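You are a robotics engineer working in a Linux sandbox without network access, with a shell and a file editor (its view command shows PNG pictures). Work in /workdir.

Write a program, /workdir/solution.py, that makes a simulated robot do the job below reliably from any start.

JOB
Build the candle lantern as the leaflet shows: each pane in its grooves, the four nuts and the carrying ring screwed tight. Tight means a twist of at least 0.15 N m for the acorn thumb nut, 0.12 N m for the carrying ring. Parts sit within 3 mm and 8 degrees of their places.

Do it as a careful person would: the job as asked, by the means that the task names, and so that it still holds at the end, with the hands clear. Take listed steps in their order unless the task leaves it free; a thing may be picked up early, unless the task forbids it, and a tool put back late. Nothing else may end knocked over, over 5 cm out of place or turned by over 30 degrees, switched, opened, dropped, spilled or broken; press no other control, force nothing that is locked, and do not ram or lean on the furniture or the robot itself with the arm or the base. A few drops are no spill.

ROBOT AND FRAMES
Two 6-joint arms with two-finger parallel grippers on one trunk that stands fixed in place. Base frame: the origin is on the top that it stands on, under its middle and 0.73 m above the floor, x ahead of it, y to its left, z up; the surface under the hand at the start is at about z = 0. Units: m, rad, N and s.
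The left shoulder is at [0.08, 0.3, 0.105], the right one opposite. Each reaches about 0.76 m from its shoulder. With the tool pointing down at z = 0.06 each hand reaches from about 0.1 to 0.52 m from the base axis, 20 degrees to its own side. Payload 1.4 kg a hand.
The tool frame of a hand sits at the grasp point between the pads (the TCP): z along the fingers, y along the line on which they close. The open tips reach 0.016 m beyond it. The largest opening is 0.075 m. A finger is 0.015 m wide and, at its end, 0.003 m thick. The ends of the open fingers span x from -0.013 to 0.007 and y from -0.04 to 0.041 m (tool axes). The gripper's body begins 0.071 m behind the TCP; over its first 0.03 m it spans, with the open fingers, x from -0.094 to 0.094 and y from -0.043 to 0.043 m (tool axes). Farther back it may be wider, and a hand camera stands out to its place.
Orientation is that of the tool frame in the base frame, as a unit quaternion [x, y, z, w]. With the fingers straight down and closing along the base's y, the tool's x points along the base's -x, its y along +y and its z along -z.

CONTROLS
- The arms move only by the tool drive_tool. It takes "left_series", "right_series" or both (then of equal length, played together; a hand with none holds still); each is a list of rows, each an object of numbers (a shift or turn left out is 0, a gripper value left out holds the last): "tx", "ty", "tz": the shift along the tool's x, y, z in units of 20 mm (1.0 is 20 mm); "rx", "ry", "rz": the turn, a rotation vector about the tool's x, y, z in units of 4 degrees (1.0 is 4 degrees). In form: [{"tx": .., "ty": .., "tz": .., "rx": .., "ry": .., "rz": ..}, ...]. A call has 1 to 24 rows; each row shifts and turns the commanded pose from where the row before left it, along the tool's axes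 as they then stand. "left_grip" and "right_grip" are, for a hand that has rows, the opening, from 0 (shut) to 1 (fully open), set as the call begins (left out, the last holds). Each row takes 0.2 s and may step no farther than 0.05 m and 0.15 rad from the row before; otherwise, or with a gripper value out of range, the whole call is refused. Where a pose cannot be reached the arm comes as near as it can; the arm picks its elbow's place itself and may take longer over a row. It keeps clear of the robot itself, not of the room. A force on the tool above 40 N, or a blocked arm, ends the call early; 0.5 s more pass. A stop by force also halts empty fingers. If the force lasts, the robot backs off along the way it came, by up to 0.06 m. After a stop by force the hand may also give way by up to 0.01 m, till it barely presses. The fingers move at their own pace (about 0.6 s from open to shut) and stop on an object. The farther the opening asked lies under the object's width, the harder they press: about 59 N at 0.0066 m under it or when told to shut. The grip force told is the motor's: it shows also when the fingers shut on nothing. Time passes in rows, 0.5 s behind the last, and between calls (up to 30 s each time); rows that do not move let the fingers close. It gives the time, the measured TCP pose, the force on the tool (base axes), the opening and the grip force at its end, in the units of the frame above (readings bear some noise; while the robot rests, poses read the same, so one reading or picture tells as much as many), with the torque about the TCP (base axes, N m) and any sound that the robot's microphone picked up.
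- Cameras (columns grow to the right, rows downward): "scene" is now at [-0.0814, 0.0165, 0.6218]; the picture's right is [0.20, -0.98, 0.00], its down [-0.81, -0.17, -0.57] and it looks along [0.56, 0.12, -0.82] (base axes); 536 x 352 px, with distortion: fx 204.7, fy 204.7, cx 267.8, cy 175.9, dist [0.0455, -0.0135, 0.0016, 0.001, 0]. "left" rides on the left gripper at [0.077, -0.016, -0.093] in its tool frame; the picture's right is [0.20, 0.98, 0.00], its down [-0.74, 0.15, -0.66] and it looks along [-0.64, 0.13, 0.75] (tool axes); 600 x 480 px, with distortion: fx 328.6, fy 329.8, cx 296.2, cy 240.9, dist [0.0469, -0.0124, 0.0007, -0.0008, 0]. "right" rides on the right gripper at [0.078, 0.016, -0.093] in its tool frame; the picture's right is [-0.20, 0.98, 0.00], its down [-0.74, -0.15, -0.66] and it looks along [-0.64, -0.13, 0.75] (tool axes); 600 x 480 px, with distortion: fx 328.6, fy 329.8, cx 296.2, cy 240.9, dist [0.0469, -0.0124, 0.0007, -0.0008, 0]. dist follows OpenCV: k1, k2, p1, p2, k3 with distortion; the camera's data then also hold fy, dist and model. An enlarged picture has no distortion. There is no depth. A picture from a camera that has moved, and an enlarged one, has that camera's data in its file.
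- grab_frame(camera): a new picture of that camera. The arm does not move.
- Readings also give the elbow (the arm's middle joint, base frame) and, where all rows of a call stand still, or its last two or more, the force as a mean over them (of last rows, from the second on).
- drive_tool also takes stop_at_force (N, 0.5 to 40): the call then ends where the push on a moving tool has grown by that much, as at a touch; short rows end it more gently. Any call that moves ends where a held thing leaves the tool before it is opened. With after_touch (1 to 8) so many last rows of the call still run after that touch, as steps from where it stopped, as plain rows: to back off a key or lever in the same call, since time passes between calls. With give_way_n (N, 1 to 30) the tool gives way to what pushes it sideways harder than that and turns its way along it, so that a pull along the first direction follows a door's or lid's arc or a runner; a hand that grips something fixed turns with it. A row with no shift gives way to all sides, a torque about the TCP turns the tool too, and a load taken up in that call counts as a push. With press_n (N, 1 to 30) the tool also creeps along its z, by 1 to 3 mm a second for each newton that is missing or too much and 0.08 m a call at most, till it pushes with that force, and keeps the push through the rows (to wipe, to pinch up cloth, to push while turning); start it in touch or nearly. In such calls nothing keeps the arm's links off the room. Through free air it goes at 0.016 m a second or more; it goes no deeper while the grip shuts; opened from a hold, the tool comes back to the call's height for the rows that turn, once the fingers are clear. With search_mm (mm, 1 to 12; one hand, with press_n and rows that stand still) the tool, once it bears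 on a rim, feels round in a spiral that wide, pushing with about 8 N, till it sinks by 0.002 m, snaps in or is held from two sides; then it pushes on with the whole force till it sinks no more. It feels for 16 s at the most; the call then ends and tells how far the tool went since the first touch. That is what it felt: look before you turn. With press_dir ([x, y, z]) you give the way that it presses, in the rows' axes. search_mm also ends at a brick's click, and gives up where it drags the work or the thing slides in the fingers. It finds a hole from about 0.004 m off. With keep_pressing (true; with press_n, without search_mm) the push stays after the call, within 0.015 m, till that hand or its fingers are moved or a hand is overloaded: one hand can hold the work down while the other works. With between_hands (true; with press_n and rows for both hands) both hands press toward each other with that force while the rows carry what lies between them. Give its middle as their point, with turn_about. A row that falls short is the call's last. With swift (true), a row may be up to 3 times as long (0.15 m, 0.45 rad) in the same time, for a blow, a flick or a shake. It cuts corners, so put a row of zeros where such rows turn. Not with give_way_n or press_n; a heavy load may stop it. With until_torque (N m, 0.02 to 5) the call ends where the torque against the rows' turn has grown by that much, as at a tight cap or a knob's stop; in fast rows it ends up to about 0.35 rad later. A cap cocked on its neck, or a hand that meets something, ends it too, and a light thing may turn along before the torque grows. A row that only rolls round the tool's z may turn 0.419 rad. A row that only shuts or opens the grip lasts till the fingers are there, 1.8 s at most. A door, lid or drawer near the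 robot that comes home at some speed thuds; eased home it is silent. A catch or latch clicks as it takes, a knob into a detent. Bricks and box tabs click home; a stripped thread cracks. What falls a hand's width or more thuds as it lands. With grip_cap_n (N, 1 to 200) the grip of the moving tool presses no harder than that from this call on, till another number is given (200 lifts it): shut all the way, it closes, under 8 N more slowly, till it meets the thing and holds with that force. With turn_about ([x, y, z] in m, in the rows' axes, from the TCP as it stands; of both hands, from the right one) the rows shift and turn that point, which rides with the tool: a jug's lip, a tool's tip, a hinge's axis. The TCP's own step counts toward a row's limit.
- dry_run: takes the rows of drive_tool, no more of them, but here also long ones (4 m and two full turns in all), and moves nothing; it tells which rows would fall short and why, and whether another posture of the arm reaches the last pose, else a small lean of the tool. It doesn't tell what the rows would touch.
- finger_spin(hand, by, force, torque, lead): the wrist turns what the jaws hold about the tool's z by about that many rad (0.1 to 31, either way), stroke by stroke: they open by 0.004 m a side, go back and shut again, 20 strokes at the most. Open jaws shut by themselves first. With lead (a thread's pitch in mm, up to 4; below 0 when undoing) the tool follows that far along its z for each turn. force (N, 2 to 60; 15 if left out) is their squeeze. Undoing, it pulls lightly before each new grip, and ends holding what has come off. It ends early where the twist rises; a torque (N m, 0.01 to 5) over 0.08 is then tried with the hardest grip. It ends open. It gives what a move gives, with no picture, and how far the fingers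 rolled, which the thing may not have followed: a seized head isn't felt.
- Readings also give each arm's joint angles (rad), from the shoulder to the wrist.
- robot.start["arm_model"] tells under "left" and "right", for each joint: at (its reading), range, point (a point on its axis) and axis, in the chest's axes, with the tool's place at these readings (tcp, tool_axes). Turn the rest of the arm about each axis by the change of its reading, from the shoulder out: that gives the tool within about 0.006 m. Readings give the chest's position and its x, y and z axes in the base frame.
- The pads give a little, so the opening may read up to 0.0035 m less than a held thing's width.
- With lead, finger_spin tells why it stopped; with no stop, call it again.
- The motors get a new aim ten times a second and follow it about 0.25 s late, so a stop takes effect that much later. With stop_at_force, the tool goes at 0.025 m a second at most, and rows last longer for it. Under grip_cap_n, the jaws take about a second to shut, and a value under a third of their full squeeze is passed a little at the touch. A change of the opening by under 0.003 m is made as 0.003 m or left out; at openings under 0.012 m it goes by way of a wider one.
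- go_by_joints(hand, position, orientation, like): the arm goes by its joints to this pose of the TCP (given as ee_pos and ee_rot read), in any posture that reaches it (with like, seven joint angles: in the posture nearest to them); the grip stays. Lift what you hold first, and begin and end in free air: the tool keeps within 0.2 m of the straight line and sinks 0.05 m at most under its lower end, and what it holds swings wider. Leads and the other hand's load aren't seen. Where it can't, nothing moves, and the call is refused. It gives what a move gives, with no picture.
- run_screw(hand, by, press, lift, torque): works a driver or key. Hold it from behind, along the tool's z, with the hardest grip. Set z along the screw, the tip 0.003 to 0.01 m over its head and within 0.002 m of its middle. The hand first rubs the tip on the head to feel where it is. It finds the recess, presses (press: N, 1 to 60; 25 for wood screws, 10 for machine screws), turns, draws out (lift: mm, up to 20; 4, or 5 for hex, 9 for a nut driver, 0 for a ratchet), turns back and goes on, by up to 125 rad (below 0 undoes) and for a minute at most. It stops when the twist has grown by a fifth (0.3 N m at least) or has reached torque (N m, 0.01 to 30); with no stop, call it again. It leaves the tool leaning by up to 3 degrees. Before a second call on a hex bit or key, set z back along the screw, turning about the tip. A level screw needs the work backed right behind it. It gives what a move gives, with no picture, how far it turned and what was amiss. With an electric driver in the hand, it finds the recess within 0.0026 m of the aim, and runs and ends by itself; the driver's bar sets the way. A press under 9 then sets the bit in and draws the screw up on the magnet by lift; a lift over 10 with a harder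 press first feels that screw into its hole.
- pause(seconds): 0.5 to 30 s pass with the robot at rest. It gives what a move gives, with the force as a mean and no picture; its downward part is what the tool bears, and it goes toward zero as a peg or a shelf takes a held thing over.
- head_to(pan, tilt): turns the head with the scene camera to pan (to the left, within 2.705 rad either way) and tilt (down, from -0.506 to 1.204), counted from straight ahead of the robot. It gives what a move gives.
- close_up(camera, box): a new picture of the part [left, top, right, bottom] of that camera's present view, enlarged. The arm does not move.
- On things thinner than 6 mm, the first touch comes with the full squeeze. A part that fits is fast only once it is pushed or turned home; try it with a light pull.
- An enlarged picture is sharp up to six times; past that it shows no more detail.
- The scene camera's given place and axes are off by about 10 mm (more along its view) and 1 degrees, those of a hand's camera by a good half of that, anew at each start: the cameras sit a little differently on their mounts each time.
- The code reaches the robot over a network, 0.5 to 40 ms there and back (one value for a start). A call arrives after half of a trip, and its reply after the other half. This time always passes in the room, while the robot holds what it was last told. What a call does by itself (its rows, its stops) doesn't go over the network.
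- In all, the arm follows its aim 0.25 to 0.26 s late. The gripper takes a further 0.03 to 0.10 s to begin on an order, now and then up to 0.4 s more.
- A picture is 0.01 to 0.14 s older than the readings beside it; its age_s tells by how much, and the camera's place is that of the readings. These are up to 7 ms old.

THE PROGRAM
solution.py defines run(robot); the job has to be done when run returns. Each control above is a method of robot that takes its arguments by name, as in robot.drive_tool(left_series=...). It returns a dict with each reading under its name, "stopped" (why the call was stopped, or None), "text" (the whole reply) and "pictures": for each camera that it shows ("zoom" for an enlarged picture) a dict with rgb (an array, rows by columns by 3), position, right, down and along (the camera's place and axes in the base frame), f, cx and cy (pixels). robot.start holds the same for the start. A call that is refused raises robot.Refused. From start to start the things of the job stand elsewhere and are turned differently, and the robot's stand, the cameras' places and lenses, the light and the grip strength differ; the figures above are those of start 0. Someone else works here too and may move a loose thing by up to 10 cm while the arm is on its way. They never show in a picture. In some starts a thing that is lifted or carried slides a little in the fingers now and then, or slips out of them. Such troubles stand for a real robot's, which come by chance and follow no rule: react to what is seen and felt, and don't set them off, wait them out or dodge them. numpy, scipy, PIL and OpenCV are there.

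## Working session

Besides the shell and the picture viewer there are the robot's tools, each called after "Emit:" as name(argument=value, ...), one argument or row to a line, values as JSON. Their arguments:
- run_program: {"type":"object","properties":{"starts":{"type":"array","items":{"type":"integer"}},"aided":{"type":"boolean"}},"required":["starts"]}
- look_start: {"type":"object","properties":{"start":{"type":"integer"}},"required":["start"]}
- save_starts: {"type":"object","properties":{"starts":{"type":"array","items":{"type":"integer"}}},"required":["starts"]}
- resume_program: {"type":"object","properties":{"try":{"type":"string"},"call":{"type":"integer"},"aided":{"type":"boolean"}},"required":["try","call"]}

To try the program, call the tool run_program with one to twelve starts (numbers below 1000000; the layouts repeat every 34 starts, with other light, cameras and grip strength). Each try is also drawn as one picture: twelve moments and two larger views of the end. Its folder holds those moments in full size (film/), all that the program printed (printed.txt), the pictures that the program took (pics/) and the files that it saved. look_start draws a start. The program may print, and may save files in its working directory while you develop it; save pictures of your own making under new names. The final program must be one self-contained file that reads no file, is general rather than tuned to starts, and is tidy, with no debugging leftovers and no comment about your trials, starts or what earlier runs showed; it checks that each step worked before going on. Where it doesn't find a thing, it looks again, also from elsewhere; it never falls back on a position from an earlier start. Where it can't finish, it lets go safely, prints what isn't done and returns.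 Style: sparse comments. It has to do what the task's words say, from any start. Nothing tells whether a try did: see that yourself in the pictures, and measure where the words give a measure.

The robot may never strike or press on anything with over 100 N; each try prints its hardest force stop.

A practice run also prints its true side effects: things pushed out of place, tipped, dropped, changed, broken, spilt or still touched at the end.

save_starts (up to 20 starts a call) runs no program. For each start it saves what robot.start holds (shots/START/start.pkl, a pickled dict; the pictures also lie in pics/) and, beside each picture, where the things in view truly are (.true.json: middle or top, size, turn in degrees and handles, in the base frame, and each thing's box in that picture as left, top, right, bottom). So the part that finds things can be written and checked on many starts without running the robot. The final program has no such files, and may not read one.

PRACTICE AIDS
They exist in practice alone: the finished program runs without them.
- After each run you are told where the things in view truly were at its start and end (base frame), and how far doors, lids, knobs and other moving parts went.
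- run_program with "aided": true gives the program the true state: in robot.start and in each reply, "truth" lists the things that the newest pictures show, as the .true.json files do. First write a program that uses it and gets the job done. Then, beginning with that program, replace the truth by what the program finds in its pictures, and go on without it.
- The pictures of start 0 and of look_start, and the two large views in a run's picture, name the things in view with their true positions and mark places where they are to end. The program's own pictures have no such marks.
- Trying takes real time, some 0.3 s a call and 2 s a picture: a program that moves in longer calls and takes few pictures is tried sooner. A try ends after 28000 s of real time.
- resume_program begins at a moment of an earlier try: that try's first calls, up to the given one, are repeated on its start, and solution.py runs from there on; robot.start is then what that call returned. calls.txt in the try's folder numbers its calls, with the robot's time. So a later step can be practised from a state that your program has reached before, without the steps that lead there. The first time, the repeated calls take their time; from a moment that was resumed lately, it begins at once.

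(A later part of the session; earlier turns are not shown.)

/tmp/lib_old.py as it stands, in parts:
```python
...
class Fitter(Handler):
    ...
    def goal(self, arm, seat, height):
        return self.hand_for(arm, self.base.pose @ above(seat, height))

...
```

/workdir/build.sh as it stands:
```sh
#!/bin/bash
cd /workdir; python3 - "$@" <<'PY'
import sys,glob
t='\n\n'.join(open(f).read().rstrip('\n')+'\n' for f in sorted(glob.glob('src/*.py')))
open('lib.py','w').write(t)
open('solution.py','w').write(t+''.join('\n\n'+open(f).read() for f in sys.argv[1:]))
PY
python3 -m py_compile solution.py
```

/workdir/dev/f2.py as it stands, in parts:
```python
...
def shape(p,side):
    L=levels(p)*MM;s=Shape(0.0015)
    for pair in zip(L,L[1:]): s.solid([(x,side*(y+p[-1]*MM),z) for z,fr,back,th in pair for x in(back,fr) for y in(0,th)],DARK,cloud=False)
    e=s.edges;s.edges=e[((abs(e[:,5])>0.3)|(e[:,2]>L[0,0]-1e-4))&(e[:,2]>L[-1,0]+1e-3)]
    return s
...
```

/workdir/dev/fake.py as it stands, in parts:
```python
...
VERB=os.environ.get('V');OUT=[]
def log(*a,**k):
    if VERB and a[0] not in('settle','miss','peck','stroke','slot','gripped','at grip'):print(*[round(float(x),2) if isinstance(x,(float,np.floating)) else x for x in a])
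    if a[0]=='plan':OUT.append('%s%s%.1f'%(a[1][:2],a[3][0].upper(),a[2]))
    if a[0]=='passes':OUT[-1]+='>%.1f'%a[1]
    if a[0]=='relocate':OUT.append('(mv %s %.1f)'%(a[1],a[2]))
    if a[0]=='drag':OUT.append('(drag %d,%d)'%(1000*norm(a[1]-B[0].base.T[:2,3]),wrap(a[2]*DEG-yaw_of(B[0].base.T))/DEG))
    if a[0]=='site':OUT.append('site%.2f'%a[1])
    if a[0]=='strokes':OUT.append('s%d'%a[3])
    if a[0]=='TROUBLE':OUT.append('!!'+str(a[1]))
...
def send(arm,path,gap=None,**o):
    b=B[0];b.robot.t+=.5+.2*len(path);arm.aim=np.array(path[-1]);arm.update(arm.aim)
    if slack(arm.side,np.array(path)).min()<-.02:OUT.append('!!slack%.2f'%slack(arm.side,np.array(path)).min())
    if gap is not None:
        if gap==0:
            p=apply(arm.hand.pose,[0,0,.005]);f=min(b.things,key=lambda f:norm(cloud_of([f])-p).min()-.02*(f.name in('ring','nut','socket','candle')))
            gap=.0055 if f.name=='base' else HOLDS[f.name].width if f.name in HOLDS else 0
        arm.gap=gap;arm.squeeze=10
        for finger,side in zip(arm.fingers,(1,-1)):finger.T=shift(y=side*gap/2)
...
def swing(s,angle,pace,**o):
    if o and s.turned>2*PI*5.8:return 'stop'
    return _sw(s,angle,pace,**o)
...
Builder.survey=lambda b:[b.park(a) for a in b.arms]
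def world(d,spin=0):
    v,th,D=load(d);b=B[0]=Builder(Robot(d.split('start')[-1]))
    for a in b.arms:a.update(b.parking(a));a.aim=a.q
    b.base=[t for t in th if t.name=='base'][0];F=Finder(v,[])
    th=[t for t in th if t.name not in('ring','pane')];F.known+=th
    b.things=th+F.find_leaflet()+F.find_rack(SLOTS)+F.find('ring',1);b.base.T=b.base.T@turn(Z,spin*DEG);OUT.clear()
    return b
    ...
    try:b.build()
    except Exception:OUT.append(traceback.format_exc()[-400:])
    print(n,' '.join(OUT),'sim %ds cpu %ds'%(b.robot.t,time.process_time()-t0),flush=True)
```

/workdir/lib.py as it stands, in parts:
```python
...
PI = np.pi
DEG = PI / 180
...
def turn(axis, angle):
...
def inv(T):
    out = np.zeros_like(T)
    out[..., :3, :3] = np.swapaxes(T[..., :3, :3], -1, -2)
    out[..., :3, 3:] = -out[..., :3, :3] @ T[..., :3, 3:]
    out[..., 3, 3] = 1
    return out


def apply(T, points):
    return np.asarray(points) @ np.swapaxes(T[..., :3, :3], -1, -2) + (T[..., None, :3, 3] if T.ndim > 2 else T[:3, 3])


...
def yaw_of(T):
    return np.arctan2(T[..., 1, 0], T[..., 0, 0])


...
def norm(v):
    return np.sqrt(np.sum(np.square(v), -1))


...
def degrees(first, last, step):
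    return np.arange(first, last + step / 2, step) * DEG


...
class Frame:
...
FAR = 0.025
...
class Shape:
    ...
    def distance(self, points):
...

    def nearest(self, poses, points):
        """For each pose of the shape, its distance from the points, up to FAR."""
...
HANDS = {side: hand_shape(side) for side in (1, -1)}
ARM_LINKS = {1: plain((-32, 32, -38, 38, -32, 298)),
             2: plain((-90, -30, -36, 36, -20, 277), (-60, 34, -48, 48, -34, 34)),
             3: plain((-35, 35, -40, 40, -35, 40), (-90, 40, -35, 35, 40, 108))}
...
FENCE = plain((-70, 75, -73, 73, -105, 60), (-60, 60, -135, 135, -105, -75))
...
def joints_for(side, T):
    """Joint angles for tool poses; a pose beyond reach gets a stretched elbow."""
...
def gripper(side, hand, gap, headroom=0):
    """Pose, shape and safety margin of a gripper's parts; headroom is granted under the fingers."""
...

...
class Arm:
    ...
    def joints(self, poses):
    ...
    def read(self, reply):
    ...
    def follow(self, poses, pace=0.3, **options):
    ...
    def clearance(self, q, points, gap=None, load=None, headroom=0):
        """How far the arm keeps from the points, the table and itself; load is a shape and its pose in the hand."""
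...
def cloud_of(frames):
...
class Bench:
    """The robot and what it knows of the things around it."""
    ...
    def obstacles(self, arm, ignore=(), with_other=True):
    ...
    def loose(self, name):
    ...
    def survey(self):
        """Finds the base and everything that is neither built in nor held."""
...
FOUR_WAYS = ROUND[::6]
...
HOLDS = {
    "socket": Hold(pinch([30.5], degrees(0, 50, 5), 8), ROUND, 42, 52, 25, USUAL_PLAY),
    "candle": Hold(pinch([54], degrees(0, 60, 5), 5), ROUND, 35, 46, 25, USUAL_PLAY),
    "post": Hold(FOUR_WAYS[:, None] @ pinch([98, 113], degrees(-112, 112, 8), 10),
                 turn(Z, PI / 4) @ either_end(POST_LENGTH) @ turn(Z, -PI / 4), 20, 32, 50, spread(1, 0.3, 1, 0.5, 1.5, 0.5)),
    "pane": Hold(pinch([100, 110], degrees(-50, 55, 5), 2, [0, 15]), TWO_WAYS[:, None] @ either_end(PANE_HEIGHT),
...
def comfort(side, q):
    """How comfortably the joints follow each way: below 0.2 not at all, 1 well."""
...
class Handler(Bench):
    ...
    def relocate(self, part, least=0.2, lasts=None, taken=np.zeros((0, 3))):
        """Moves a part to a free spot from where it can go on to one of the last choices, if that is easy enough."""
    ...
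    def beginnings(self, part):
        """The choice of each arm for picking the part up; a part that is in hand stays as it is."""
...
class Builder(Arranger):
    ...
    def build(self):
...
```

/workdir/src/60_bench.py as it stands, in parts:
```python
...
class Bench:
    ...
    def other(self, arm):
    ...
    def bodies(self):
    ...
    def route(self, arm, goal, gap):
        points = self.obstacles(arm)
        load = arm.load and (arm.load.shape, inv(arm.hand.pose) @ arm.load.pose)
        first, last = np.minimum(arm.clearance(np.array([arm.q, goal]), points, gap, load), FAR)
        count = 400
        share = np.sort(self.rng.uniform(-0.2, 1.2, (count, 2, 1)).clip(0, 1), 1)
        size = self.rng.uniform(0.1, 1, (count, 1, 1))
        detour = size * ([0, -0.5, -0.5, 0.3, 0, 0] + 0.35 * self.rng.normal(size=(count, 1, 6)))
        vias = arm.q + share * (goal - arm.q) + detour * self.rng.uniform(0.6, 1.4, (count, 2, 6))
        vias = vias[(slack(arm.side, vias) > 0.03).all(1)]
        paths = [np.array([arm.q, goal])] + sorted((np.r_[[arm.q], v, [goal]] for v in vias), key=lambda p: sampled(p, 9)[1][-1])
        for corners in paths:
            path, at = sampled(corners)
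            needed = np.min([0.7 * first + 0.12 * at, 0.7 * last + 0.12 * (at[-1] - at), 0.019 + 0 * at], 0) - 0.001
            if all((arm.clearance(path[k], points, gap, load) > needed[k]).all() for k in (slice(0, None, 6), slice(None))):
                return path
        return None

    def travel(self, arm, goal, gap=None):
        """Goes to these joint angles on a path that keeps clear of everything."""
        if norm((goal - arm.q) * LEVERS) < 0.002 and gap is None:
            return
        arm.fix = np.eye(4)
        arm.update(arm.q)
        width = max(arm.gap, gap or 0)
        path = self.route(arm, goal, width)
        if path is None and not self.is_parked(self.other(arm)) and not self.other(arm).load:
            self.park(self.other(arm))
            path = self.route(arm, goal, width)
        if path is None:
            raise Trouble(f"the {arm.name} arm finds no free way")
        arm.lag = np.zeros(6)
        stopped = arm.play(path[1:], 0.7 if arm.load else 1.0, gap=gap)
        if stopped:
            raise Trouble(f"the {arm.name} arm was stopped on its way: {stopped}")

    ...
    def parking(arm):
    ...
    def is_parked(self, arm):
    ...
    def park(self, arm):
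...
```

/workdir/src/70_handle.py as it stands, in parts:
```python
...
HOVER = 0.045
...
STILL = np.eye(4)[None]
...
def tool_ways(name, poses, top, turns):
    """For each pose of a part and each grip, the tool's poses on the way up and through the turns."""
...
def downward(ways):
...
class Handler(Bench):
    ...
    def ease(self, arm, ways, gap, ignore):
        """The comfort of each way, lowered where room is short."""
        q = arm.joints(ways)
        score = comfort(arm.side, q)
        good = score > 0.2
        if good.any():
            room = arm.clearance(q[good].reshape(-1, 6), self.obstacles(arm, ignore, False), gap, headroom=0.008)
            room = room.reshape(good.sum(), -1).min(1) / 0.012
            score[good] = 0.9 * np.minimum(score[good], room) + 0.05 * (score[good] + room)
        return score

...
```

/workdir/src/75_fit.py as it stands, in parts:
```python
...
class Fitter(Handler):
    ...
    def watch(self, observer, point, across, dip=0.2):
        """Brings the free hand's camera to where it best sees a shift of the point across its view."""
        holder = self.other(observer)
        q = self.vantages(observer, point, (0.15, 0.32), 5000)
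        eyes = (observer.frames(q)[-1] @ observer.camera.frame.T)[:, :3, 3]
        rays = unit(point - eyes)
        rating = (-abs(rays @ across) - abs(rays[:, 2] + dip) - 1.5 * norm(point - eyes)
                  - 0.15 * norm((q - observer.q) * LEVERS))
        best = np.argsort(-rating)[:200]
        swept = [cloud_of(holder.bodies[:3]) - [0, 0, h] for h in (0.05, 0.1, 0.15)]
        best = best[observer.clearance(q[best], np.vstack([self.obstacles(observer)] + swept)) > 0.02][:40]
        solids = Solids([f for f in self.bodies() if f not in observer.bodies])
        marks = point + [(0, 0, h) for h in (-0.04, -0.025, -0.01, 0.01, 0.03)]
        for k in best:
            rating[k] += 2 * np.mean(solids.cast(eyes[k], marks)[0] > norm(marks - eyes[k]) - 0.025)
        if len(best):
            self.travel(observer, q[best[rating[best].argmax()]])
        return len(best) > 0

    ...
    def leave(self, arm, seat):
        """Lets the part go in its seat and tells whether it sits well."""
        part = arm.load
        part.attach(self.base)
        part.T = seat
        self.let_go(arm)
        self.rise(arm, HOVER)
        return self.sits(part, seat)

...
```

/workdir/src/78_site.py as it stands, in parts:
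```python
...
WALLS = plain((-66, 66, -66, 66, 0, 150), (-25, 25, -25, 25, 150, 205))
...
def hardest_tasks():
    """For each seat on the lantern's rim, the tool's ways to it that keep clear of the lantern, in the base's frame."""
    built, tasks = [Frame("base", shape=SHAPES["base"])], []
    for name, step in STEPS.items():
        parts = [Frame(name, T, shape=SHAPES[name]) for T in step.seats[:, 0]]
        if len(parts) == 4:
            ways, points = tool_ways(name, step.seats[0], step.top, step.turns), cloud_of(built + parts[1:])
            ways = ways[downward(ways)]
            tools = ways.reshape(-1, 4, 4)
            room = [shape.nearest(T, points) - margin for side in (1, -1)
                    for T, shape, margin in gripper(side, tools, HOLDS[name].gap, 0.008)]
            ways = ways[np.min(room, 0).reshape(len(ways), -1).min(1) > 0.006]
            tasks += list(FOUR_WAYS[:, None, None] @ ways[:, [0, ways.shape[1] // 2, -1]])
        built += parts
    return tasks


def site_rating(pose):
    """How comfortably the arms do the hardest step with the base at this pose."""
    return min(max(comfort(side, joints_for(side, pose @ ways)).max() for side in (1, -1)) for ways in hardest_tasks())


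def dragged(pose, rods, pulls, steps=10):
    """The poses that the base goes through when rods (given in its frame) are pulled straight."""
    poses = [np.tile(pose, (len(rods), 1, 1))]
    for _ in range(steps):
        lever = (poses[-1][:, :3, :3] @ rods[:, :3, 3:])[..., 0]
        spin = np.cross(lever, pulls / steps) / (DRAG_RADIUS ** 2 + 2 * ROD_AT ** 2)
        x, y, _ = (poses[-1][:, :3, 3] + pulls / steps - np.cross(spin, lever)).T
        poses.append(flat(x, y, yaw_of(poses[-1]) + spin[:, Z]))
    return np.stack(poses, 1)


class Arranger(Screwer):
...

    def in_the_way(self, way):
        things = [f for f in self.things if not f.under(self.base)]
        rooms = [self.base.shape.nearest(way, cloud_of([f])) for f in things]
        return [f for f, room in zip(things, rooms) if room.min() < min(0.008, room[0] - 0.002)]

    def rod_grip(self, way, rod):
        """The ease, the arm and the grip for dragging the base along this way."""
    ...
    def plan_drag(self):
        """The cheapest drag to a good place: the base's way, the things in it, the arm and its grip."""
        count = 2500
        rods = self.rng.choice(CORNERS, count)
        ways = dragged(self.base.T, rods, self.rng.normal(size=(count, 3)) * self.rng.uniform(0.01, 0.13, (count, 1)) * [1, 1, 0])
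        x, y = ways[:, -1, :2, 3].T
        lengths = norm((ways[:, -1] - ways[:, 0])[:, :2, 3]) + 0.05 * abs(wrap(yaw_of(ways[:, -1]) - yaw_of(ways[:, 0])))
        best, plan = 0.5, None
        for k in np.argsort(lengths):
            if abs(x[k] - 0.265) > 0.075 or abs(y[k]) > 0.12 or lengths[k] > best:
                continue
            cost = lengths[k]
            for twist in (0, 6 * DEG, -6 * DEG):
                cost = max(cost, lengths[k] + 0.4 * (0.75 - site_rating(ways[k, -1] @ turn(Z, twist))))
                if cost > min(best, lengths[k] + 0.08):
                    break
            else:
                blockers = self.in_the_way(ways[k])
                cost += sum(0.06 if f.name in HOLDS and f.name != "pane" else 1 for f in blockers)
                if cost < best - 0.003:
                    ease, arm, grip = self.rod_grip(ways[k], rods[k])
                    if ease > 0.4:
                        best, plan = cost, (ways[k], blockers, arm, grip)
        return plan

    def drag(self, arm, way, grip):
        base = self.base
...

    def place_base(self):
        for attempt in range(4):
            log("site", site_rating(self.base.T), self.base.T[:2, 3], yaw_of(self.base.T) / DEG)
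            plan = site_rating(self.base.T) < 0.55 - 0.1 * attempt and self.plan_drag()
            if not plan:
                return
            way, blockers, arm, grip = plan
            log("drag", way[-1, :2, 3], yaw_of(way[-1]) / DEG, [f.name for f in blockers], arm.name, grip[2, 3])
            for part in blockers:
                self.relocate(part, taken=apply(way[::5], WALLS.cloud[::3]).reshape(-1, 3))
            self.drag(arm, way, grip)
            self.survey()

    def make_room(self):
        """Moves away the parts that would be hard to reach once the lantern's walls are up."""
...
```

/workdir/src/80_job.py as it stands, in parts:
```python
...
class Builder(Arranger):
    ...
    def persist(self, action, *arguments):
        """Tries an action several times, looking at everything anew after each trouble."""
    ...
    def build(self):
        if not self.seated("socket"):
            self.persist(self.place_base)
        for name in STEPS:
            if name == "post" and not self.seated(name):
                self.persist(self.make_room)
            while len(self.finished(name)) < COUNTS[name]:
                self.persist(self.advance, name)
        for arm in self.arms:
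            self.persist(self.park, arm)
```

```bash
cd /workdir && python3 - <<'E'
def sub(f,a,b):
    s=open(f).read(); assert s.count(a)==1,(f,a,s.count(a)); open(f,'w').write(s.replace(a,b))
f='src/78_site.py'
s=open(f).read()
a=s.index('def site_rating(pose)');b=s.index('def dragged(')
s=s[:a]+s[b:]
s=s.replace('''            tasks += list(FOUR_WAYS[:, None, None] @ ways[:, [0, ways.shape[1] // 2, -1]])''',
'''            tasks += list(FOUR_WAYS[:, None, None] @ ways[::len(ways) // 100 + 1, [0, ways.shape[1] // 2, -1]])''')
s=s.replace('''    def in_the_way(self, way):''','''    def site_rating(self, poses, least=0):
        """The ease of the hardest step with the base at any of these poses, as long as that is above the least."""
        for pose, ways in itertools.product(poses, hardest_tasks()):
            if max(comfort(side, joints_for(side, pose @ ways)).max() for side in (1, -1)) < least:
                return 0
        rating = 1
        for pose, ways in itertools.product(poses, hardest_tasks()):
            rating = min(rating, max(self.ease(arm, pose @ ways, 0.03, self.things).max() for arm in self.arms))
            if rating < least:
                return 0
        return rating

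    def in_the_way(self, way):''')
a=s.index('            cost = lengths[k]\n');b=s.index('        return plan\n')
s=s[:a]+'''            blockers = self.in_the_way(ways[k])
            cost = lengths[k] + sum(0.06 if f.name in HOLDS and f.name != "pane" else 1 for f in blockers)
            least = max(0.55, 0.75 - (best - cost) / 0.4)
            rating = cost < best and self.site_rating(ways[k, -1] @ turn(Z, degrees(-5, 5, 10)), least)
            if rating:
                ease, arm, grip = self.rod_grip(ways[k], rods[k])
                if ease > 0.4:
                    best, plan = cost + 0.4 * max(0, 0.75 - rating) - 0.005, (ways[k], blockers, arm, grip)
'''+s[b:]
s=s[:s.index('    def place_base(self)')]+'''    def make_room(self, way, blockers=()):
        """Moves away the parts that are in the base's way or would be hard to reach once the walls are up."""
        walls = Frame("walls", way[-1], shape=WALLS)
        for part in [f for name in ("post", "roof", "nut", "ring", "socket", "candle") for f in self.loose(name)]:
            later = 0
            if part not in blockers:
                things = self.things
                self.things = [f for f in things if f is not self.base] + [walls]
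                near = WALLS.distance(apply(inv(walls.pose), cloud_of([part]))).min()
                later = max(c.ease.max() for c in self.beginnings(part))
                self.things = things
            log("room", part.name, later)
            if later < 0.4:
                self.relocate(part, max(1.3 * later, 0.2), taken=apply(way[::5], WALLS.cloud[::3]).reshape(-1, 3))

    def place_base(self):
        for attempt in range(4):
            log("site", self.site_rating([self.base.T]), self.base.T[:2, 3], yaw_of(self.base.T) / DEG)
            plan = not self.site_rating([self.base.T], 0.5 - 0.08 * attempt) and self.plan_drag()
            if not plan:
                break
            way, blockers, arm, grip = plan
            log("drag", way[-1, :2, 3], yaw_of(way[-1]) / DEG, [f.name for f in blockers], arm.name, grip[2, 3])
            self.make_room(way, blockers)
            self.drag(arm, way, grip)
            self.survey()
'''
s=s.replace('''                near = WALLS.distance(apply(inv(walls.pose), cloud_of([part]))).min()
''','')
open(f,'w').write(s)
sub('src/80_job.py','self.persist(self.make_room)','self.persist(self.make_room, self.base.T[None])')
sub('dev/fake.py',"def log(*a,**k):\n","def log(*a,**k):\n    if a[0]=='TROUBLE' and sum('!!' in o for o in OUT)>1:raise SystemError(a[1])\n")
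sub('dev/fake.py',"[-400:])","[-150:])")
E
./build.sh; (timeout 550 python3 dev/fake.py 7 11 14 3 5 0 10 > /tmp/f1.txt 2>&1 &  timeout 550 python3 dev/fake.py 13 16 17 18 2 4 9 > /tmp/f2.txt 2>&1; wait); cat /tmp/f1.txt /tmp/f2.txt
```

```text
(no output)
```

```bash
cd /workdir && cat > dev/p9.py <<'E'
from fake import *
import cProfile,pstats,signal
b=world([d for d in PANOS if d.endswith('start'+sys.argv[1])][0])
def h(*a):raise SystemError
signal.signal(signal.SIGALRM,h);signal.alarm(25);p=cProfile.Profile();p.enable()
try:b.place_base()
except SystemError:traceback.print_exc(limit=4)
p.disable();print(OUT);pstats.Stats(p).sort_stats('cumtime').print_stats(12)
E
timeout 100 python3 dev/p9.py 7 2>&1 | cut -c1-150 | grep -v '^$' | tail -32
```

```text
['site0.00', '(drag 86,-23)', '(mv roof 1.0)', 'site0.98']
         1313926 function calls (1310499 primitive calls) in 3.815 seconds
   Ordered by: cumulative time
   List reduced from 315 to 12 due to restriction <12>
   ncalls  tottime  percall  cumtime  percall filename:lineno(function)
        1    0.000    0.000    3.815    3.815 /workdir/lib.py:2167(place_base)
     7948    0.920    0.000    2.527    0.000 /workdir/lib.py:279(nearest)
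      406    0.020    0.000    2.124    0.005 /workdir/lib.py:932(clearance)
        1    0.005    0.005    1.535    1.535 /workdir/lib.py:2120(plan_drag)
      313    0.006    0.000    1.446    0.005 /workdir/lib.py:1508(ease)
      201    0.003    0.000    1.390    0.007 /workdir/lib.py:2091(site_rating)
        4    0.000    0.000    1.047    0.262 /workdir/lib.py:1251(travel)
        4    0.004    0.001    1.042    0.260 /workdir/lib.py:1233(route)
        1    0.000    0.000    1.023    1.023 /workdir/lib.py:2153(make_room)
     1686    0.002    0.000    1.019    0.001 {built-in method builtins.max}
2660/1840    0.002    0.000    0.901    0.000 {built-in method builtins.all}
      312    0.002    0.000    0.900    0.003 /workdir/lib.py:1247(<genexpr>)
```

```bash
cd /workdir && T=30 TB=5000 timeout 100 python3 dev/fake.py 7 | grep -v '^ *[~^]*$' | cut -c1-200 | tail -32 | head -24
```

```text
  File "/workdir/lib.py", line 1260, in travel
    self.park(self.other(arm))
  File "/workdir/lib.py", line 1278, in park
    self.travel(arm, self.parking(arm))
  File "/workdir/lib.py", line 1260, in travel
    self.park(self.other(arm))
  File "/workdir/lib.py", line 1278, in park
    self.travel(arm, self.parking(arm))
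  File "/workdir/lib.py", line 1260, in travel
    self.park(self.other(arm))
  File "/workdir/lib.py", line 1278, in park
    self.travel(arm, self.parking(arm))
  File "/workdir/lib.py", line 1260, in travel
    self.park(self.other(arm))
  File "/workdir/lib.py", line 1278, in park
    self.travel(arm, self.parking(arm))
  File "/workdir/lib.py", line 1260, in travel
    self.park(self.other(arm))
  File "/workdir/lib.py", line 1278, in park
    self.travel(arm, self.parking(arm))
  File "/workdir/lib.py", line 1258, in travel
    path = self.route(arm, goal, width)
  File "/workdir/lib.py", line 1245, in route
    path, at = sampled(corners)
```

```bash
cd /workdir && cat > dev/p9.py <<'E'
from fake import *
def parts(arm,q,points,gap):
    frames=arm.frames(q);R={}
    for k,shape in ARM_LINKS.items():R['L%d'%k]=(shape.nearest(frames[k],points)-.008)*FAR/(FAR-.008)
    for n,(T,shape,m) in zip('hff',gripper(arm.side,frames[-1],gap)):
        c=apply(T,shape.corners)
        for key,v in(('things',shape.nearest(T,points)-m),('fence',shape.nearest(T,apply(arm.pedestal.pose,FENCE.cloud))-m),('table',c[...,2].min(1)-m),('self',ARM_LINKS[1].distance(apply(inv(frames[1]),c)).min(1))):R[n+key]=np.minimum(R.get(n+key,1),v)
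    return {k:round(v.min()*1000) for k,v in R.items() if v.min()<.02}
_r=Bench.route;N=[0]
def route(b,arm,goal,gap):
    p=_r(b,arm,goal,gap)
    if p is None:
        P=b.obstacles(arm);print('FAIL',OUT[-1],arm.name,arm.q.round(2),goal.round(2),parts(arm,arm.q[None],P,gap),parts(arm,goal[None],P,gap),arm.hand.pose[:3,3].round(3));N[0]+=1
        if N[0]>2:sys.exit()
    return p
Bench.route=route
b=world([d for d in PANOS if d.endswith('start'+sys.argv[1])][0]);b.build()
E
timeout 200 python3 dev/p9.py 7 2>&1 | tail
```

```text
FAIL s140 left [-1.13  0.24  1.14  1.06 -0.14 -0.67] [2.2 0.3 1.2 0.9 0.  0. ] {'L3': -7, 'hthings': -9, 'fthings': -7} {} [ 0.24 -0.1   0.26]
FAIL s140 right [ 0.64 -0.25  1.73  1.18  0.4   0.64] [-2.2  0.3  1.2  0.9  0.   0. ] {'L2': 9, 'L3': -41, 'hthings': -2, 'fthings': 13} {} [ 0.3  -0.17  0.22]
FAIL s140 left [-1.13  0.24  1.14  1.06 -0.14 -0.67] [2.2 0.3 1.2 0.9 0.  0. ] {'L3': -7, 'hthings': -9, 'fthings': -7} {} [ 0.24 -0.1   0.26]
```

```bash
cd /workdir && python3 - <<'E'
def sub(f,a,b):
    s=open(f).read(); assert s.count(a)==1,(f,a,s.count(a)); open(f,'w').write(s.replace(a,b))
b='src/60_bench.py'
sub(b,'''        first, last = np.minimum(arm.clearance(np.array([arm.q, goal]), points, gap, load), FAR)
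''','''        room = np.minimum(arm.clearance(np.array([arm.q, goal]), points, gap, load), FAR)
        first, last = room - 0.3 * abs(room)
''')
sub(b,'[0.7 * first + 0.12 * at, 0.7 * last + 0.12 * (at[-1] - at),','[first + 0.12 * at, last + 0.12 * (at[-1] - at),')
sub(b,'def travel(self, arm, goal, gap=None):','def travel(self, arm, goal, gap=None, right_of_way=True):')
sub(b,'''        path = self.route(arm, goal, width)
        if path is None and not self.is_parked(self.other(arm)) and not self.other(arm).load:
            self.park(self.other(arm))
''','''        path, other = self.route(arm, goal, width), self.other(arm)
        if path is None and right_of_way and not self.is_parked(other):
            self.travel(other, self.parking(other), right_of_way=False)
''')
sub('src/75_fit.py','''[cloud_of(holder.bodies[:3]) - [0, 0, h] for h in (0.05, 0.1, 0.15)]''','''[cloud_of(holder.bodies[:3] + holder.links[2:]) - [0, 0, h] for h in (-0.025, 0.05, 0.1, 0.15)]''')
sub('src/77_screw.py','''        part = arm.load
        arm.follow(''','''        part = arm.load
        self.park(self.other(arm))
        arm.follow(''')
E
python3 - <<'E'
# fake: flag every commanded pose that comes too near anything
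s=open('/workdir/dev/fake.py').read()
s=s.replace("    if gap is not None:\n        if gap==0","""    if len(path)>1 and norm(path[0]-path[-1])>1e-6:
        P=cloud_of(b.other(arm).bodies+[b.mast]);c=arm.clearance(np.array(path),P).min()
        near=apply(arm.hand.pose,[0,0,.005]);P=cloud_of([f for f in b.things if f is not arm.load]);fr=arm.frames(np.array(path))
        c2=min(HANDS[arm.side].nearest(fr[-1],P).min(),*[sh.nearest(fr[k],P).min() for k,sh in ARM_LINKS.items()])
        if c<-.001 or c2<.002:OUT.append('<%s %d %d>'%([f.name for f in traceback.extract_stack()][-5:-2],c*1000,c2*1000))
    if gap is not None:
        if gap==0""")
s=s.replace("    if o and s.turned>2*PI*5.8:return 'stop'","    if o and s.turned>2*PI*1.8:s.turned=2*PI*6;return 'stop'")
open('/workdir/dev/fake.py','w').write(s)
E
./build.sh; (T=80 timeout 570 python3 dev/fake.py 7 11 14 3 5 0 10 > /tmp/f1.txt 2>&1 &  T=80 timeout 570 python3 dev/fake.py 13 16 17 18 2 4 9 > /tmp/f2.txt 2>&1; wait); cat /tmp/f1.txt /tmp/f2.txt | cut -c1-900
```

```text
11 site0.00 (drag 61,43) (mv ring 1.0) <['place_base', 'drag', 'follow'] 23 0> site0.90 soR0.8 caR1.1 poL0.0>0.9 poL0.0>0.7 poL0.0>0.5 poL0.0>0.6 paR1.1 paR0.9 paL0.0>0.8 paL0.0>0.6 roL1.1 nuR1.1 s144 nuR1.1 s145 nuR1.0 s135 nuR0.2 (mv nut 0.9) nuR0.9 s130 riR1.1 s109 sim 1272s cpu 23s
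14 site0.00 (drag 43,-21) (mv roof 1.0) (mv nut 1.0) (mv nut 0.4) site0.71 soL0.8 caR0.9 (mv nut 0.4) poL0.0>1.0 poL0.0>1.0 poL0.0>0.6 poL0.0>0.6 paR1.1 paR0.8 paL0.0>0.9 paL0.0>0.7 roR1.1 nuR1.1 s140 nuR1.1 s115 nuL1.0 s144 nuL0.3 s130 riL1.1 s110 sim 1253s cpu 32s
3 site0.44 (drag 31,1) site0.69 soR0.8 caL1.1 poL0.0>0.9 poL0.2>0.7 poL0.0>0.6 poR0.2>0.5 paR0.9 paR0.7 paR0.3 paR0.1>0.6 roL1.1 nuR1.1 s140 nuR1.1 s135 nuR1.1 s135 nuR0.8 s140 riR1.1 s109 sim 1173s cpu 21s
5 site0.58 soR0.8 caR1.1 (mv ring 0.3) poR0.2>0.8 poL0.0>0.6 poL0.0>0.7 poL0.0>0.4 paR1.1 paR1.1 paL0.0>1.0 paL0.0>0.9 roL1.1 nuR1.1 s140 nuL1.1 s134 nuR1.1 s144 nuR1.0 s135 riL0.2 !!no arm can bring the ring to its place riL0.2 !!no arm can bring the ring to its place riL0.2 ystemError(a[1])
                                                         ^^^^^^^^^^^^^^^^^^^^^^^
SystemError: no arm can bring the ring to its place
 sim 1083s cpu 18s
0 site0.00 (drag 28,-21) (mv nut 1.0) (mv nut 1.0) site0.58 soL0.8 caL1.1 poL0.7 poL0.0>0.9 poL0.0>0.8 poL0.1>0.3 paL1.1 paR1.1 paL0.8 paR1.0 roL1.1 nuL1.1 s135 nuL1.1 s140 nuL1.0 s144 nuL1.0 s130 riL0.1 (mv ring 1.1) riL1.1 s109 sim 1190s cpu 23s
10 site0.77 soL0.7 <['approach', 'reach', 'travel'] -2 25> caR1.1 poL0.0>0.9 poL0.0>0.7 poL0.0>0.7 poL0.0>0.3 paR1.1 paR1.1 paR0.2>0.9 paR0.2>0.6 roL1.1 nuR1.1 s140 nuR1.1 s145 nuR0.5 s144 nuR0.4 s135 riR0.7 s115 sim 1215s cpu 25s
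7 site0.00 (drag 86,-23) (mv roof 1.0) site0.98 soL0.4 caL1.0 poL0.0>0.9 poL0.1>0.7 poL0.0>0.7 poL0.0>0.8 paR1.1 paR1.1 paL0.0>1.0 paL0.0>0.7 roL1.1 nuR1.1 s140 nuR1.1 s140 nuL1.1 s140 nuR0.7 s135 riR1.1 s109 sim 1238s cpu 25s
13 site0.12 (drag 12,7) (mv ring 0.2) site0.64 soL0.4 caR1.1 (mv ring 0.2) poR0.7 poR0.2>0.9 poL0.0>0.6 poL0.0>0.5 paR1.1 paR0.9 paR0.3>0.8 paR0.0>0.6 roR1.1 nuR1.1 s140 nuR1.1 s135 nuR1.1 s135 nuR0.5 s140 riR0.1 !!no arm can bring the ring to its place riR0.1 !!no arm can bring the ring to its place riR0.1 ystemError(a[1])
                                                         ^^^^^^^^^^^^^^^^^^^^^^^
SystemError: no arm can bring the ring to its place
 sim 1057s cpu 24s
16 site0.11 (drag 30,9) (mv nut 0.2) (mv ring 0.2) site0.96 soL0.7 !!the left arm finds no free way soL0.6 !!the left arm finds no free way soL0.5 :raise SystemError(a[1])
                                                         ^^^^^^^^^^^^^^^^^^^^^^^
SystemError: the left arm finds no free way
 sim 24s cpu 11s
17 site0.00 (drag 112,-32) (mv post 1.0) (mv socket 0.5) <['place_base', 'drag', 'follow'] 22 -5> site0.75 soR0.2 !!no arm can bring the socket to its place soR0.2 !!no arm can bring the socket to its place soR0.2 temError(a[1])
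                                                         ^^^^^^^^^^^^^^^^^^^^^^^
SystemError: no arm can bring the socket to its place
 sim 47s cpu 4s
18 site0.27 (drag 16,12) site0.82 soL0.8 caL1.1 poL0.0>0.9 poL0.0>0.9 poL0.0>0.4 poL0.0>0.3 paR0.9 paR0.6 paL0.0>0.5 paL0.0>0.5 roL1.1 nuR1.1 s140 nuR1.1 s129 nuL1.1 s135 nuL0.6 s140 riR0.3 (mv ring 1.1) riL1.1 s114 sim 1245s cpu 32s
2 site0.85 soL0.7 caL1.1 poL0.0>1.0 poL0.0>0.8 poL0.0>0.7 poL0.3>0.4 paR0.3 paR0.1>0.3 paL0.0>0.3 paL0.0 !!no arm can bring the pane to its place paL0.0 !!no arm can bring the pane to its place paL0.0 ystemError(a[1])
                                                         ^^^^^^^^^^^^^^^^^^^^^^^
SystemError: no arm can bring the pane to its place
 sim 576s cpu 11s
4 site0.32 (drag 28,18) <['place_base', 'drag', 'follow'] 23 -3> site0.94 soR0.8 caR1.1 poL0.0>0.7 poL0.0>1.0 poL0.0>0.9 poL0.0>0.7 paR0.7 paR0.4 paL0.0>0.4 paL0.0>0.0 !!no arm can bring the pane to its place paL0.0>0.0 !!no arm can bring the pane to its place paL0.0>0.0 ystemError(a[1])
                                                         ^^^^^^^^^^^^^^^^^^^^^^^
SystemError: no arm can bring the pane to its place
 sim 546s cpu 12s
9 site0.76 soR0.2 <['settle', 'glide', 'follow'] 23 -8> <['settle', 'glide', 'follow'] 23 -8> <['lower', 'glide', 'follow'] 23 -8> <['lower', 'glide', 'follow'] 23 -8> <['lower', 'glide', 'follow'] 23 -8> <['lower', 'glide', 'follow'] 23 -7> <['leave', 'rise', 'follow'] 22 -8> <['build_in', 'rise', 'follow'] 22 -3> caR1.1 (mv ring 0.2) poL0.0>0.7 poR0.3>0.8 poL0.0>0.7 poR0.3>0.7 paR1.1 paR0.9 paR0.8 paR0.4 roL1.1 nuR1.1 s140 nuR1.1 s140 nuR1.1 s130 nuL0.9 s140 riR0.2 !!no arm can bring the ring to its place riR0.2 !!no arm can bring the ring to its place riR0.2 ystemError(a[1])
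                                                         ^^^^^^^^^^^^^^^^^^^^^^^
SystemError: no arm can bring the ring to its place
 sim 1008s cpu 19s
```

```bash
cd /workdir && python3 - <<'E'
def sub(f,a,b):
    s=open(f).read(); assert s.count(a)==1,(f,a,s.count(a)); open(f,'w').write(s.replace(a,b))
sub('src/70_handle.py','''        good = score > 0.2
''','''        good = score > 0.2
        score[~good] = 0
''')
s=open('dev/fake.py').read()
s=s.replace("def world(",'''def limits(b,arm,q,gap,ignore,headroom=.008,other=False):
    frames=arm.frames(q);R={}
    for name,points in [(f.name,cloud_of([f])) for f in b.things+[b.mast]+b.other(arm).bodies*other if f not in ignore and f is not arm.load]+[('fence',apply(a.pedestal.pose,FENCE.cloud)) for a in b.arms]:
        for k,shape in ARM_LINKS.items():
            if name!='fence':R['L%d-'%k+name]=min(R.get('L%d-'%k+name,1),((shape.nearest(frames[k],points)-.008)*FAR/(FAR-.008)).min())
        for n,(T,shape,m) in zip('hff',gripper(arm.side,frames[-1],gap,headroom)):R[n+'-'+name]=min(R.get(n+'-'+name,1),(shape.nearest(T,points)-m).min())
    for n,(T,shape,m) in zip('hff',gripper(arm.side,frames[-1],gap,headroom)):
        c=apply(T,shape.corners);R[n+'-table']=c[...,2].min()-m;R[n+'-self']=ARM_LINKS[1].distance(apply(inv(frames[1]),c)).min()
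    return ' '.join('%s%+d'%(k,round(v*1000)) for k,v in R.items() if v<.007)
def why(b,part,poses,top=HOVER,turns=STILL):
    W=tool_ways(part.name,poses,top,turns);W=W[downward(W)]
    for arm in b.arms:
        q=arm.joints(W);c=comfort(arm.side,q);e=b.ease(arm,W,HOLDS[part.name].gap,[part]);ks=np.flatnonzero(c>.2);ks=ks[np.argsort(-e[ks])]
        print('   ',arm.name,len(ks),*['| e%.2f c%.2f t%d h%d %s'%(e[k],c[k],np.arccos(-W[k,0,2,2])/DEG,np.arctan2(W[k,0,1,2],W[k,0,0,2])/DEG,limits(b,arm,q[k],HOLDS[part.name].gap,[part])) for k in ks[np.unique(np.int32(np.array([0,.1,.5])*len(ks)))[:len(ks)]]])
_f=Builder.fetch
def fetch(b,part,seats,top,turns=STILL):
    try:return _f(b,part,seats,top,turns)
    except Trouble as t:
        if os.environ.get('W') and 'no arm' in str(t):
            print(t,'part',part.pose[:2,3].round(2),round(yaw_of(part.pose)/DEG),'base',b.base.T[:2,3].round(2),round(yaw_of(b.base.T)/DEG),'seat',(b.base.pose@seats[0])[:2,3].round(2))
            why(b,part,part.pose@HOLDS[part.name].symmetry);why(b,part,b.base.pose@seats,top,turns);raise SystemError
        raise
Builder.fetch=fetch
_r=Bench.route
def route(b,arm,goal,gap):
    p=_r(b,arm,goal,gap)
    if p is None and os.environ.get('W'):print('NO ROUTE',OUT[-1],arm.name,arm.q.round(2),goal.round(2),limits(b,arm,arm.q[None],gap,[],0,True),'/',limits(b,arm,goal[None],gap,[],0,True),arm.frames(goal)[-1][:3,2:].T.round(2).ravel())
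    return p
Bench.route=route
def world(''')
s=s.replace("if c<-.001 or c2<.002:OUT.append('<%s %d %d>'%([f.name for f in traceback.extract_stack()][-5:-2],c*1000,c2*1000))","st=[f.name for f in traceback.extract_stack()]\n        if (c<-.001 or c2<.002) and 'drag' not in st:OUT.append('<%s %s>'%('.'.join(st[-5:-2]),limits(b,arm,np.array(path),arm.gap,[],0,True)))")
s=s.replace("except Exception:OUT.append(traceback.format_exc()[-int(os.environ.get('TB',150)):])","except SystemError:pass\n    except Exception:OUT.append(traceback.format_exc()[-int(os.environ.get('TB',300)):])")
open('dev/fake.py','w').write(s)
E
cat > tools/fake.sh <<'E'
#!/bin/bash
# fake.sh starts... : kinematic dry runs on two CPUs
cd /workdir; a=();b=();i=0; for s in "$@"; do if ((i%2)); then a+=($s); else b+=($s); fi; i=$((i+1)); done
(timeout 570 python3 dev/fake.py ${a[@]} > /tmp/f1.txt 2>&1 & timeout 570 python3 dev/fake.py ${b[@]} > /tmp/f2.txt 2>&1; wait); cat /tmp/f1.txt /tmp/f2.txt | cut -c1-${CUT:-700}
E
chmod +x tools/fake.sh; ./build.sh; W=1 CUT=420 tools/fake.sh 5 13 16 17 2 4 9 10
```

```text
10 site0.77 soL0.7 <approach.reach.travel f-fence-2> caR1.1 poL0.0>0.9 poL0.0>0.7 poL0.0>0.7 poL0.0>0.3 paR1.1 paR1.1 paR0.2>0.9 paR0.2>0.6 roL1.1 nuR1.1 s140 nuR1.1 s145 nuR0.5 s144 nuR0.4 s135 riR0.7 s115 sim 1215s cpu 25s
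NO ROUTE paL0.0>0.6 right [ 1.64 -0.67  2.06  1.36  0.97  1.16] [-0.05  0.5   1.31  1.38  0.6  -1.47]  /  [-0.06 -0.57 -0.82  0.44 -0.45  0.15]
no arm can bring the ring to its place part [ 0.17 -0.26] 144 base [ 0.3  -0.11] -173 seat [ 0.3  -0.11]
    left 4 | e-1.72 c1.50 t50 h-35 h-fence-23 f-fence-9 | e-1.81 c1.50 t55 h-35 h-fence-16 f-fence-9 h-table+2
    right 11 | e-0.16 c0.83 t0 h53 h-fence-3 f-fence+3 | e-0.49 c0.86 t5 h-35 h-fence-7 f-fence-2 | e-0.99 c0.36 t25 h-35 h-fence-13 f-fence-7 h-self+1 f-self+0
    left 6 | e1.51 c1.50 t54 h-38  | e0.99 c0.96 t50 h-38 
    right 15 | e1.39 c1.38 t50 h66  | e1.28 c1.27 t45 h66  | e0.90 c0.86 t50 h51 
13 site0.00 (drag 12,7) (mv ring 0.2) site0.64 soL0.4 caR1.1 (mv ring 0.2) poR0.7 poR0.2>0.9 poL0.0>0.6 poL0.0>0.5 paR1.1 paR0.9 paR0.3>0.8 paL0.0>0.6 roR1.1 nuR1.1 s140 nuR1.1 s135 nuR1.1 s135 nuR0.5 s140 riL0.0 sim 1052s cpu 21s
17 site0.00 (drag 112,-32) (mv post 1.0) (mv socket 0.5) site0.75 soL0.0 (mv socket 0.8) soR0.8 caR1.1 poR0.5 poL0.6 poL0.0>0.9 poL0.0>0.7 paR1.1 paR0.9 paL0.0>0.8 paL0.0>0.4 roL1.1 nuR1.1 s109 nuR1.1 s140 nuR0.9 s145 nuR0.9 s135 riR0.7 s109 sim 1255s cpu 23s
no arm can bring the pane to its place part [ 0.16 -0.39] 69 base [ 0.31 -0.09] -83 seat [ 0.36 -0.08]
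    left 0
    right 3 | e0.00 c0.23 t10 h-94 h-fence+6 f-fence+0 | e-0.12 c0.25 t15 h-100 h-fence+5 f-fence-2
    left 7 | e0.59 c1.29 t54 h-82 f-base+7 | e0.34 c0.83 t50 h-82 h-base+4 f-base+6
    right 1 | e-0.19 c0.21 t54 h97 h-base-2 f-base+7
4 site0.32 (drag 28,18) site0.94 soR0.8 caR1.1 poL0.0>0.7 poL0.0>1.0 poL0.0>0.9 poL0.0>0.7 paR0.7 paR0.4 paL0.0>0.4 paL0.0>0.0 sim 531s cpu 11s
5 site0.58 soR0.8 caR1.1 (mv ring 0.3) poL0.1>0.8 poL0.0>0.6 poL0.0>0.7 poL0.0>0.4 paR1.1 paR1.1 paL0.0>1.0 paL0.0>0.9 roL1.1 nuR1.1 s140 nuL1.1 s134 nuR1.1 s144 nuR1.0 s135 riR0.1 (mv ring 1.1) riL1.1 s109 sim 1247s cpu 20s
NO ROUTE soL0.7 left [2.2 0.3 1.2 0.9 0.  0. ] [-2.18 -0.59  2.42  1.03 -0.45 -0.98]  /  [ 0.21 -0.45 -0.87 -0.    0.14  0.08]
NO ROUTE soL0.6 left [2.2 0.3 1.2 0.9 0.  0. ] [-2.12 -0.68  2.47  0.95 -0.34 -0.65]  /  [ 0.09 -0.49 -0.87 -0.    0.14  0.08]
NO ROUTE soL0.5 left [2.2 0.3 1.2 0.9 0.  0. ] [-2.12 -0.68  2.47  0.95 -0.34 -0.65]  /  [ 0.09 -0.49 -0.87 -0.    0.14  0.08]
16 site0.00 (drag 30,9) (mv nut 0.2) (mv ring 0.2) site0.96 soL0.7 !!the left arm finds no free way soL0.6 !!the left arm finds no free way soL0.5 sim 24s cpu 9s
no arm can bring the pane to its place part [ 0.29 -0.31] -92 base [0.3  0.04] -83 seat [ 0.31 -0.02]
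    left 0
    right 0
    left 7 | e0.28 c0.27 t54 h6 h-base+5 | e-0.43 c0.36 t49 h6 f-base+6 f-post-1 f-pane-6
    right 16 | e0.86 c1.22 t50 h6  | e0.85 c0.96 t45 h6  | e0.52 c0.51 t40 h6 
2 site0.85 soL0.7 caL1.1 poL0.0>1.0 poL0.0>0.8 poL0.0>0.7 poL0.3>0.4 paR0.3 paL0.0>0.3 paL0.0>0.3 paL0.0 sim 562s cpu 10s
no arm can bring the socket to its place part [0.14 0.18] 169 base [ 0.3  -0.09] -101 seat [ 0.3  -0.09]
    left 116 | e0.19 c1.07 t10 h-116 h-fence+3 f-fence+2 | e-0.22 c1.11 t4 h-11 h-fence-3 f-fence-3 | e-0.59 c0.26 t29 h33 h-fence-8 f-fence-7
    right 79 | e0.30 c1.50 t45 h138 h-post+4 f-fence+3 | e0.24 c1.50 t50 h78 f-fence+2 | e-0.49 c1.50 t35 h48 h-fence-4 f-fence-7
    left 41 | e0.60 c0.99 t29 h-41 L3-base+7 | e0.21 c0.21 t29 h-101 h-base+3 f-base+3 | e-0.37 c1.50 t50 h-11 h-base+3 f-base-6
    right 62 | e0.72 c0.98 t25 h18  | e0.29 c1.46 t29 h49 L3-base+6 h-base+3 | e-0.27 c0.74 t25 h79 h-base+3 f-base-4
9 site0.76 soR0.2 sim 0s cpu 0s
```

```bash
cd /workdir && cat dev/c1.py dev/r4.py; ls runs/034* runs/035* | head -30; grep -h "!!" runs/033_start1/log.txt | cut -c1-400 | head -5; head -c 600 runs/034_start10/printed.txt;  head -c 600 runs/035_start10/printed.txt
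```

```text
import sys, re, pickle; sys.path.insert(0, ".")
exec(open("lib.py").read()); np.set_printoptions(precision=0, suppress=True, linewidth=200)
data = pickle.load(open("runs/034_start10/dry.pkl", "rb"))
def dense(shape):
    out = []
    for h in shape.hulls:
        hull = ConvexHull(h)
        for a, b, c in h[hull.simplices]:
            n = int(max(norm(b - a), norm(c - a)) / 0.005) + 2
            s, t = grid(np.linspace(0, 1, n), np.linspace(0, 1, n))
            out.append((a + np.outer(s, b - a) + np.outer(t, c - a))[s + t < 1.001])
    return np.unique((np.vstack(out) / 0.002).round() * 0.002, axis=0)
from scipy.spatial import cKDTree
D = {id(s): dense(s) for s in [*HANDS.values(), *FINGERS.values(), *ARM_LINKS.values()]}
def parts(side, q, gap):
    F = chain(side, q); H = apply(F[-1], D[id(HANDS[side])]); loc = D[id(HANDS[side])]
    return dict(F=np.vstack([apply(F[-1] @ shift(y=s * gap / 2), D[id(FINGERS[s])]) for s in (1, -1)]), H=H[loc[:, 0] < 0.01], C=H[loc[:, 0] > 0.06],
                L=np.vstack([apply(F[k], D[id(s)]) for k, s in ARM_LINKS.items()]))
def dist(a, b):
    return {i + j: cKDTree(a[i]).query(b[j], distance_upper_bound=0.099)[0].min() for i in a for j in b}
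ok, bad = [], []
for ql, qr, text in data:
    m = re.search(r"\(row (\d+): the arm would meet the other arm; short by ([\d.]+)", text)
    A = parts(1, ql, 0.02)
    if m and int(m[1]) > 8:
        k = int(m[1]) - 8; f = float(m[2]) / 0.01
        d = dist(A, parts(-1, qr[k] + min(f, 1.5) * (qr[k - 1] - qr[k]), 0.032))
        print(k, m[2], " ".join(f"{n}:{v * 1000:.0f}" for n, v in sorted(d.items(), key=lambda i: i[1])[:4] if v < 1))
    elif "every" in text: ok.append(dist(A, parts(-1, qr[-1], 0.032)))
    else: print(text[:150])
for n in ok[0]: print("ok", n, np.sort([min(o[n], 0.099) for o in ok])[:8] * 1000)
@guarded
def run(robot):
    b = restore("017_start10", 189); b.watching = False
    for p in b.loose("post"): p.T = p.T @ turn(Z, PI)
    b.seated("socket")[0].T = shift(z=FLOOR); b.seated("candle")[0].T = shift(z=FLOOR + CUP_FLOOR)
    b.park(b.left); b.park(b.right)
    for k in range(2):
        b.fit_upright("post", CORNERS, ROD_TOP); checkpoint(b, "post")
runs/034_start10:
calls.txt
dry.pkl
film
film.png
pics
printed.txt
solution.py

runs/035_start10:
calls.txt
dry.pkl
film
film.png
pics
printed.txt
solution.py
   !! 181 drive_tool stopped in row 7 (left hand): the held thing left the tool; the commanded pose is now the measured one []
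   !! 306 drive_tool None ["right hand out of reach, approached as far as the arm can: row 2 (row 2: the arm would meet the robot's body; short by 0.007 m and 0.0 rad)"]
   !! 307 drive_tool None ["right hand out of reach, approached as far as the arm can: row 1 (row 1: the arm would meet the robot's body; short by 0.023 m and 0.0 rad)"]
   !! 308 drive_tool None ["right hand out of reach, approached as far as the arm can: row 1 (row 1: the arm would meet the robot's body; short by 0.022 m and 0.0 rad)"]
   !! 333 drive_tool None ["right hand out of reach, approached as far as the arm can: row 2 (row 2: the arm would meet the robot's body; short by 0.01 m and 0.0 rad)"]
every row is in reach ['stopped', 'text', 'every row is in reach', 'pictures']
```

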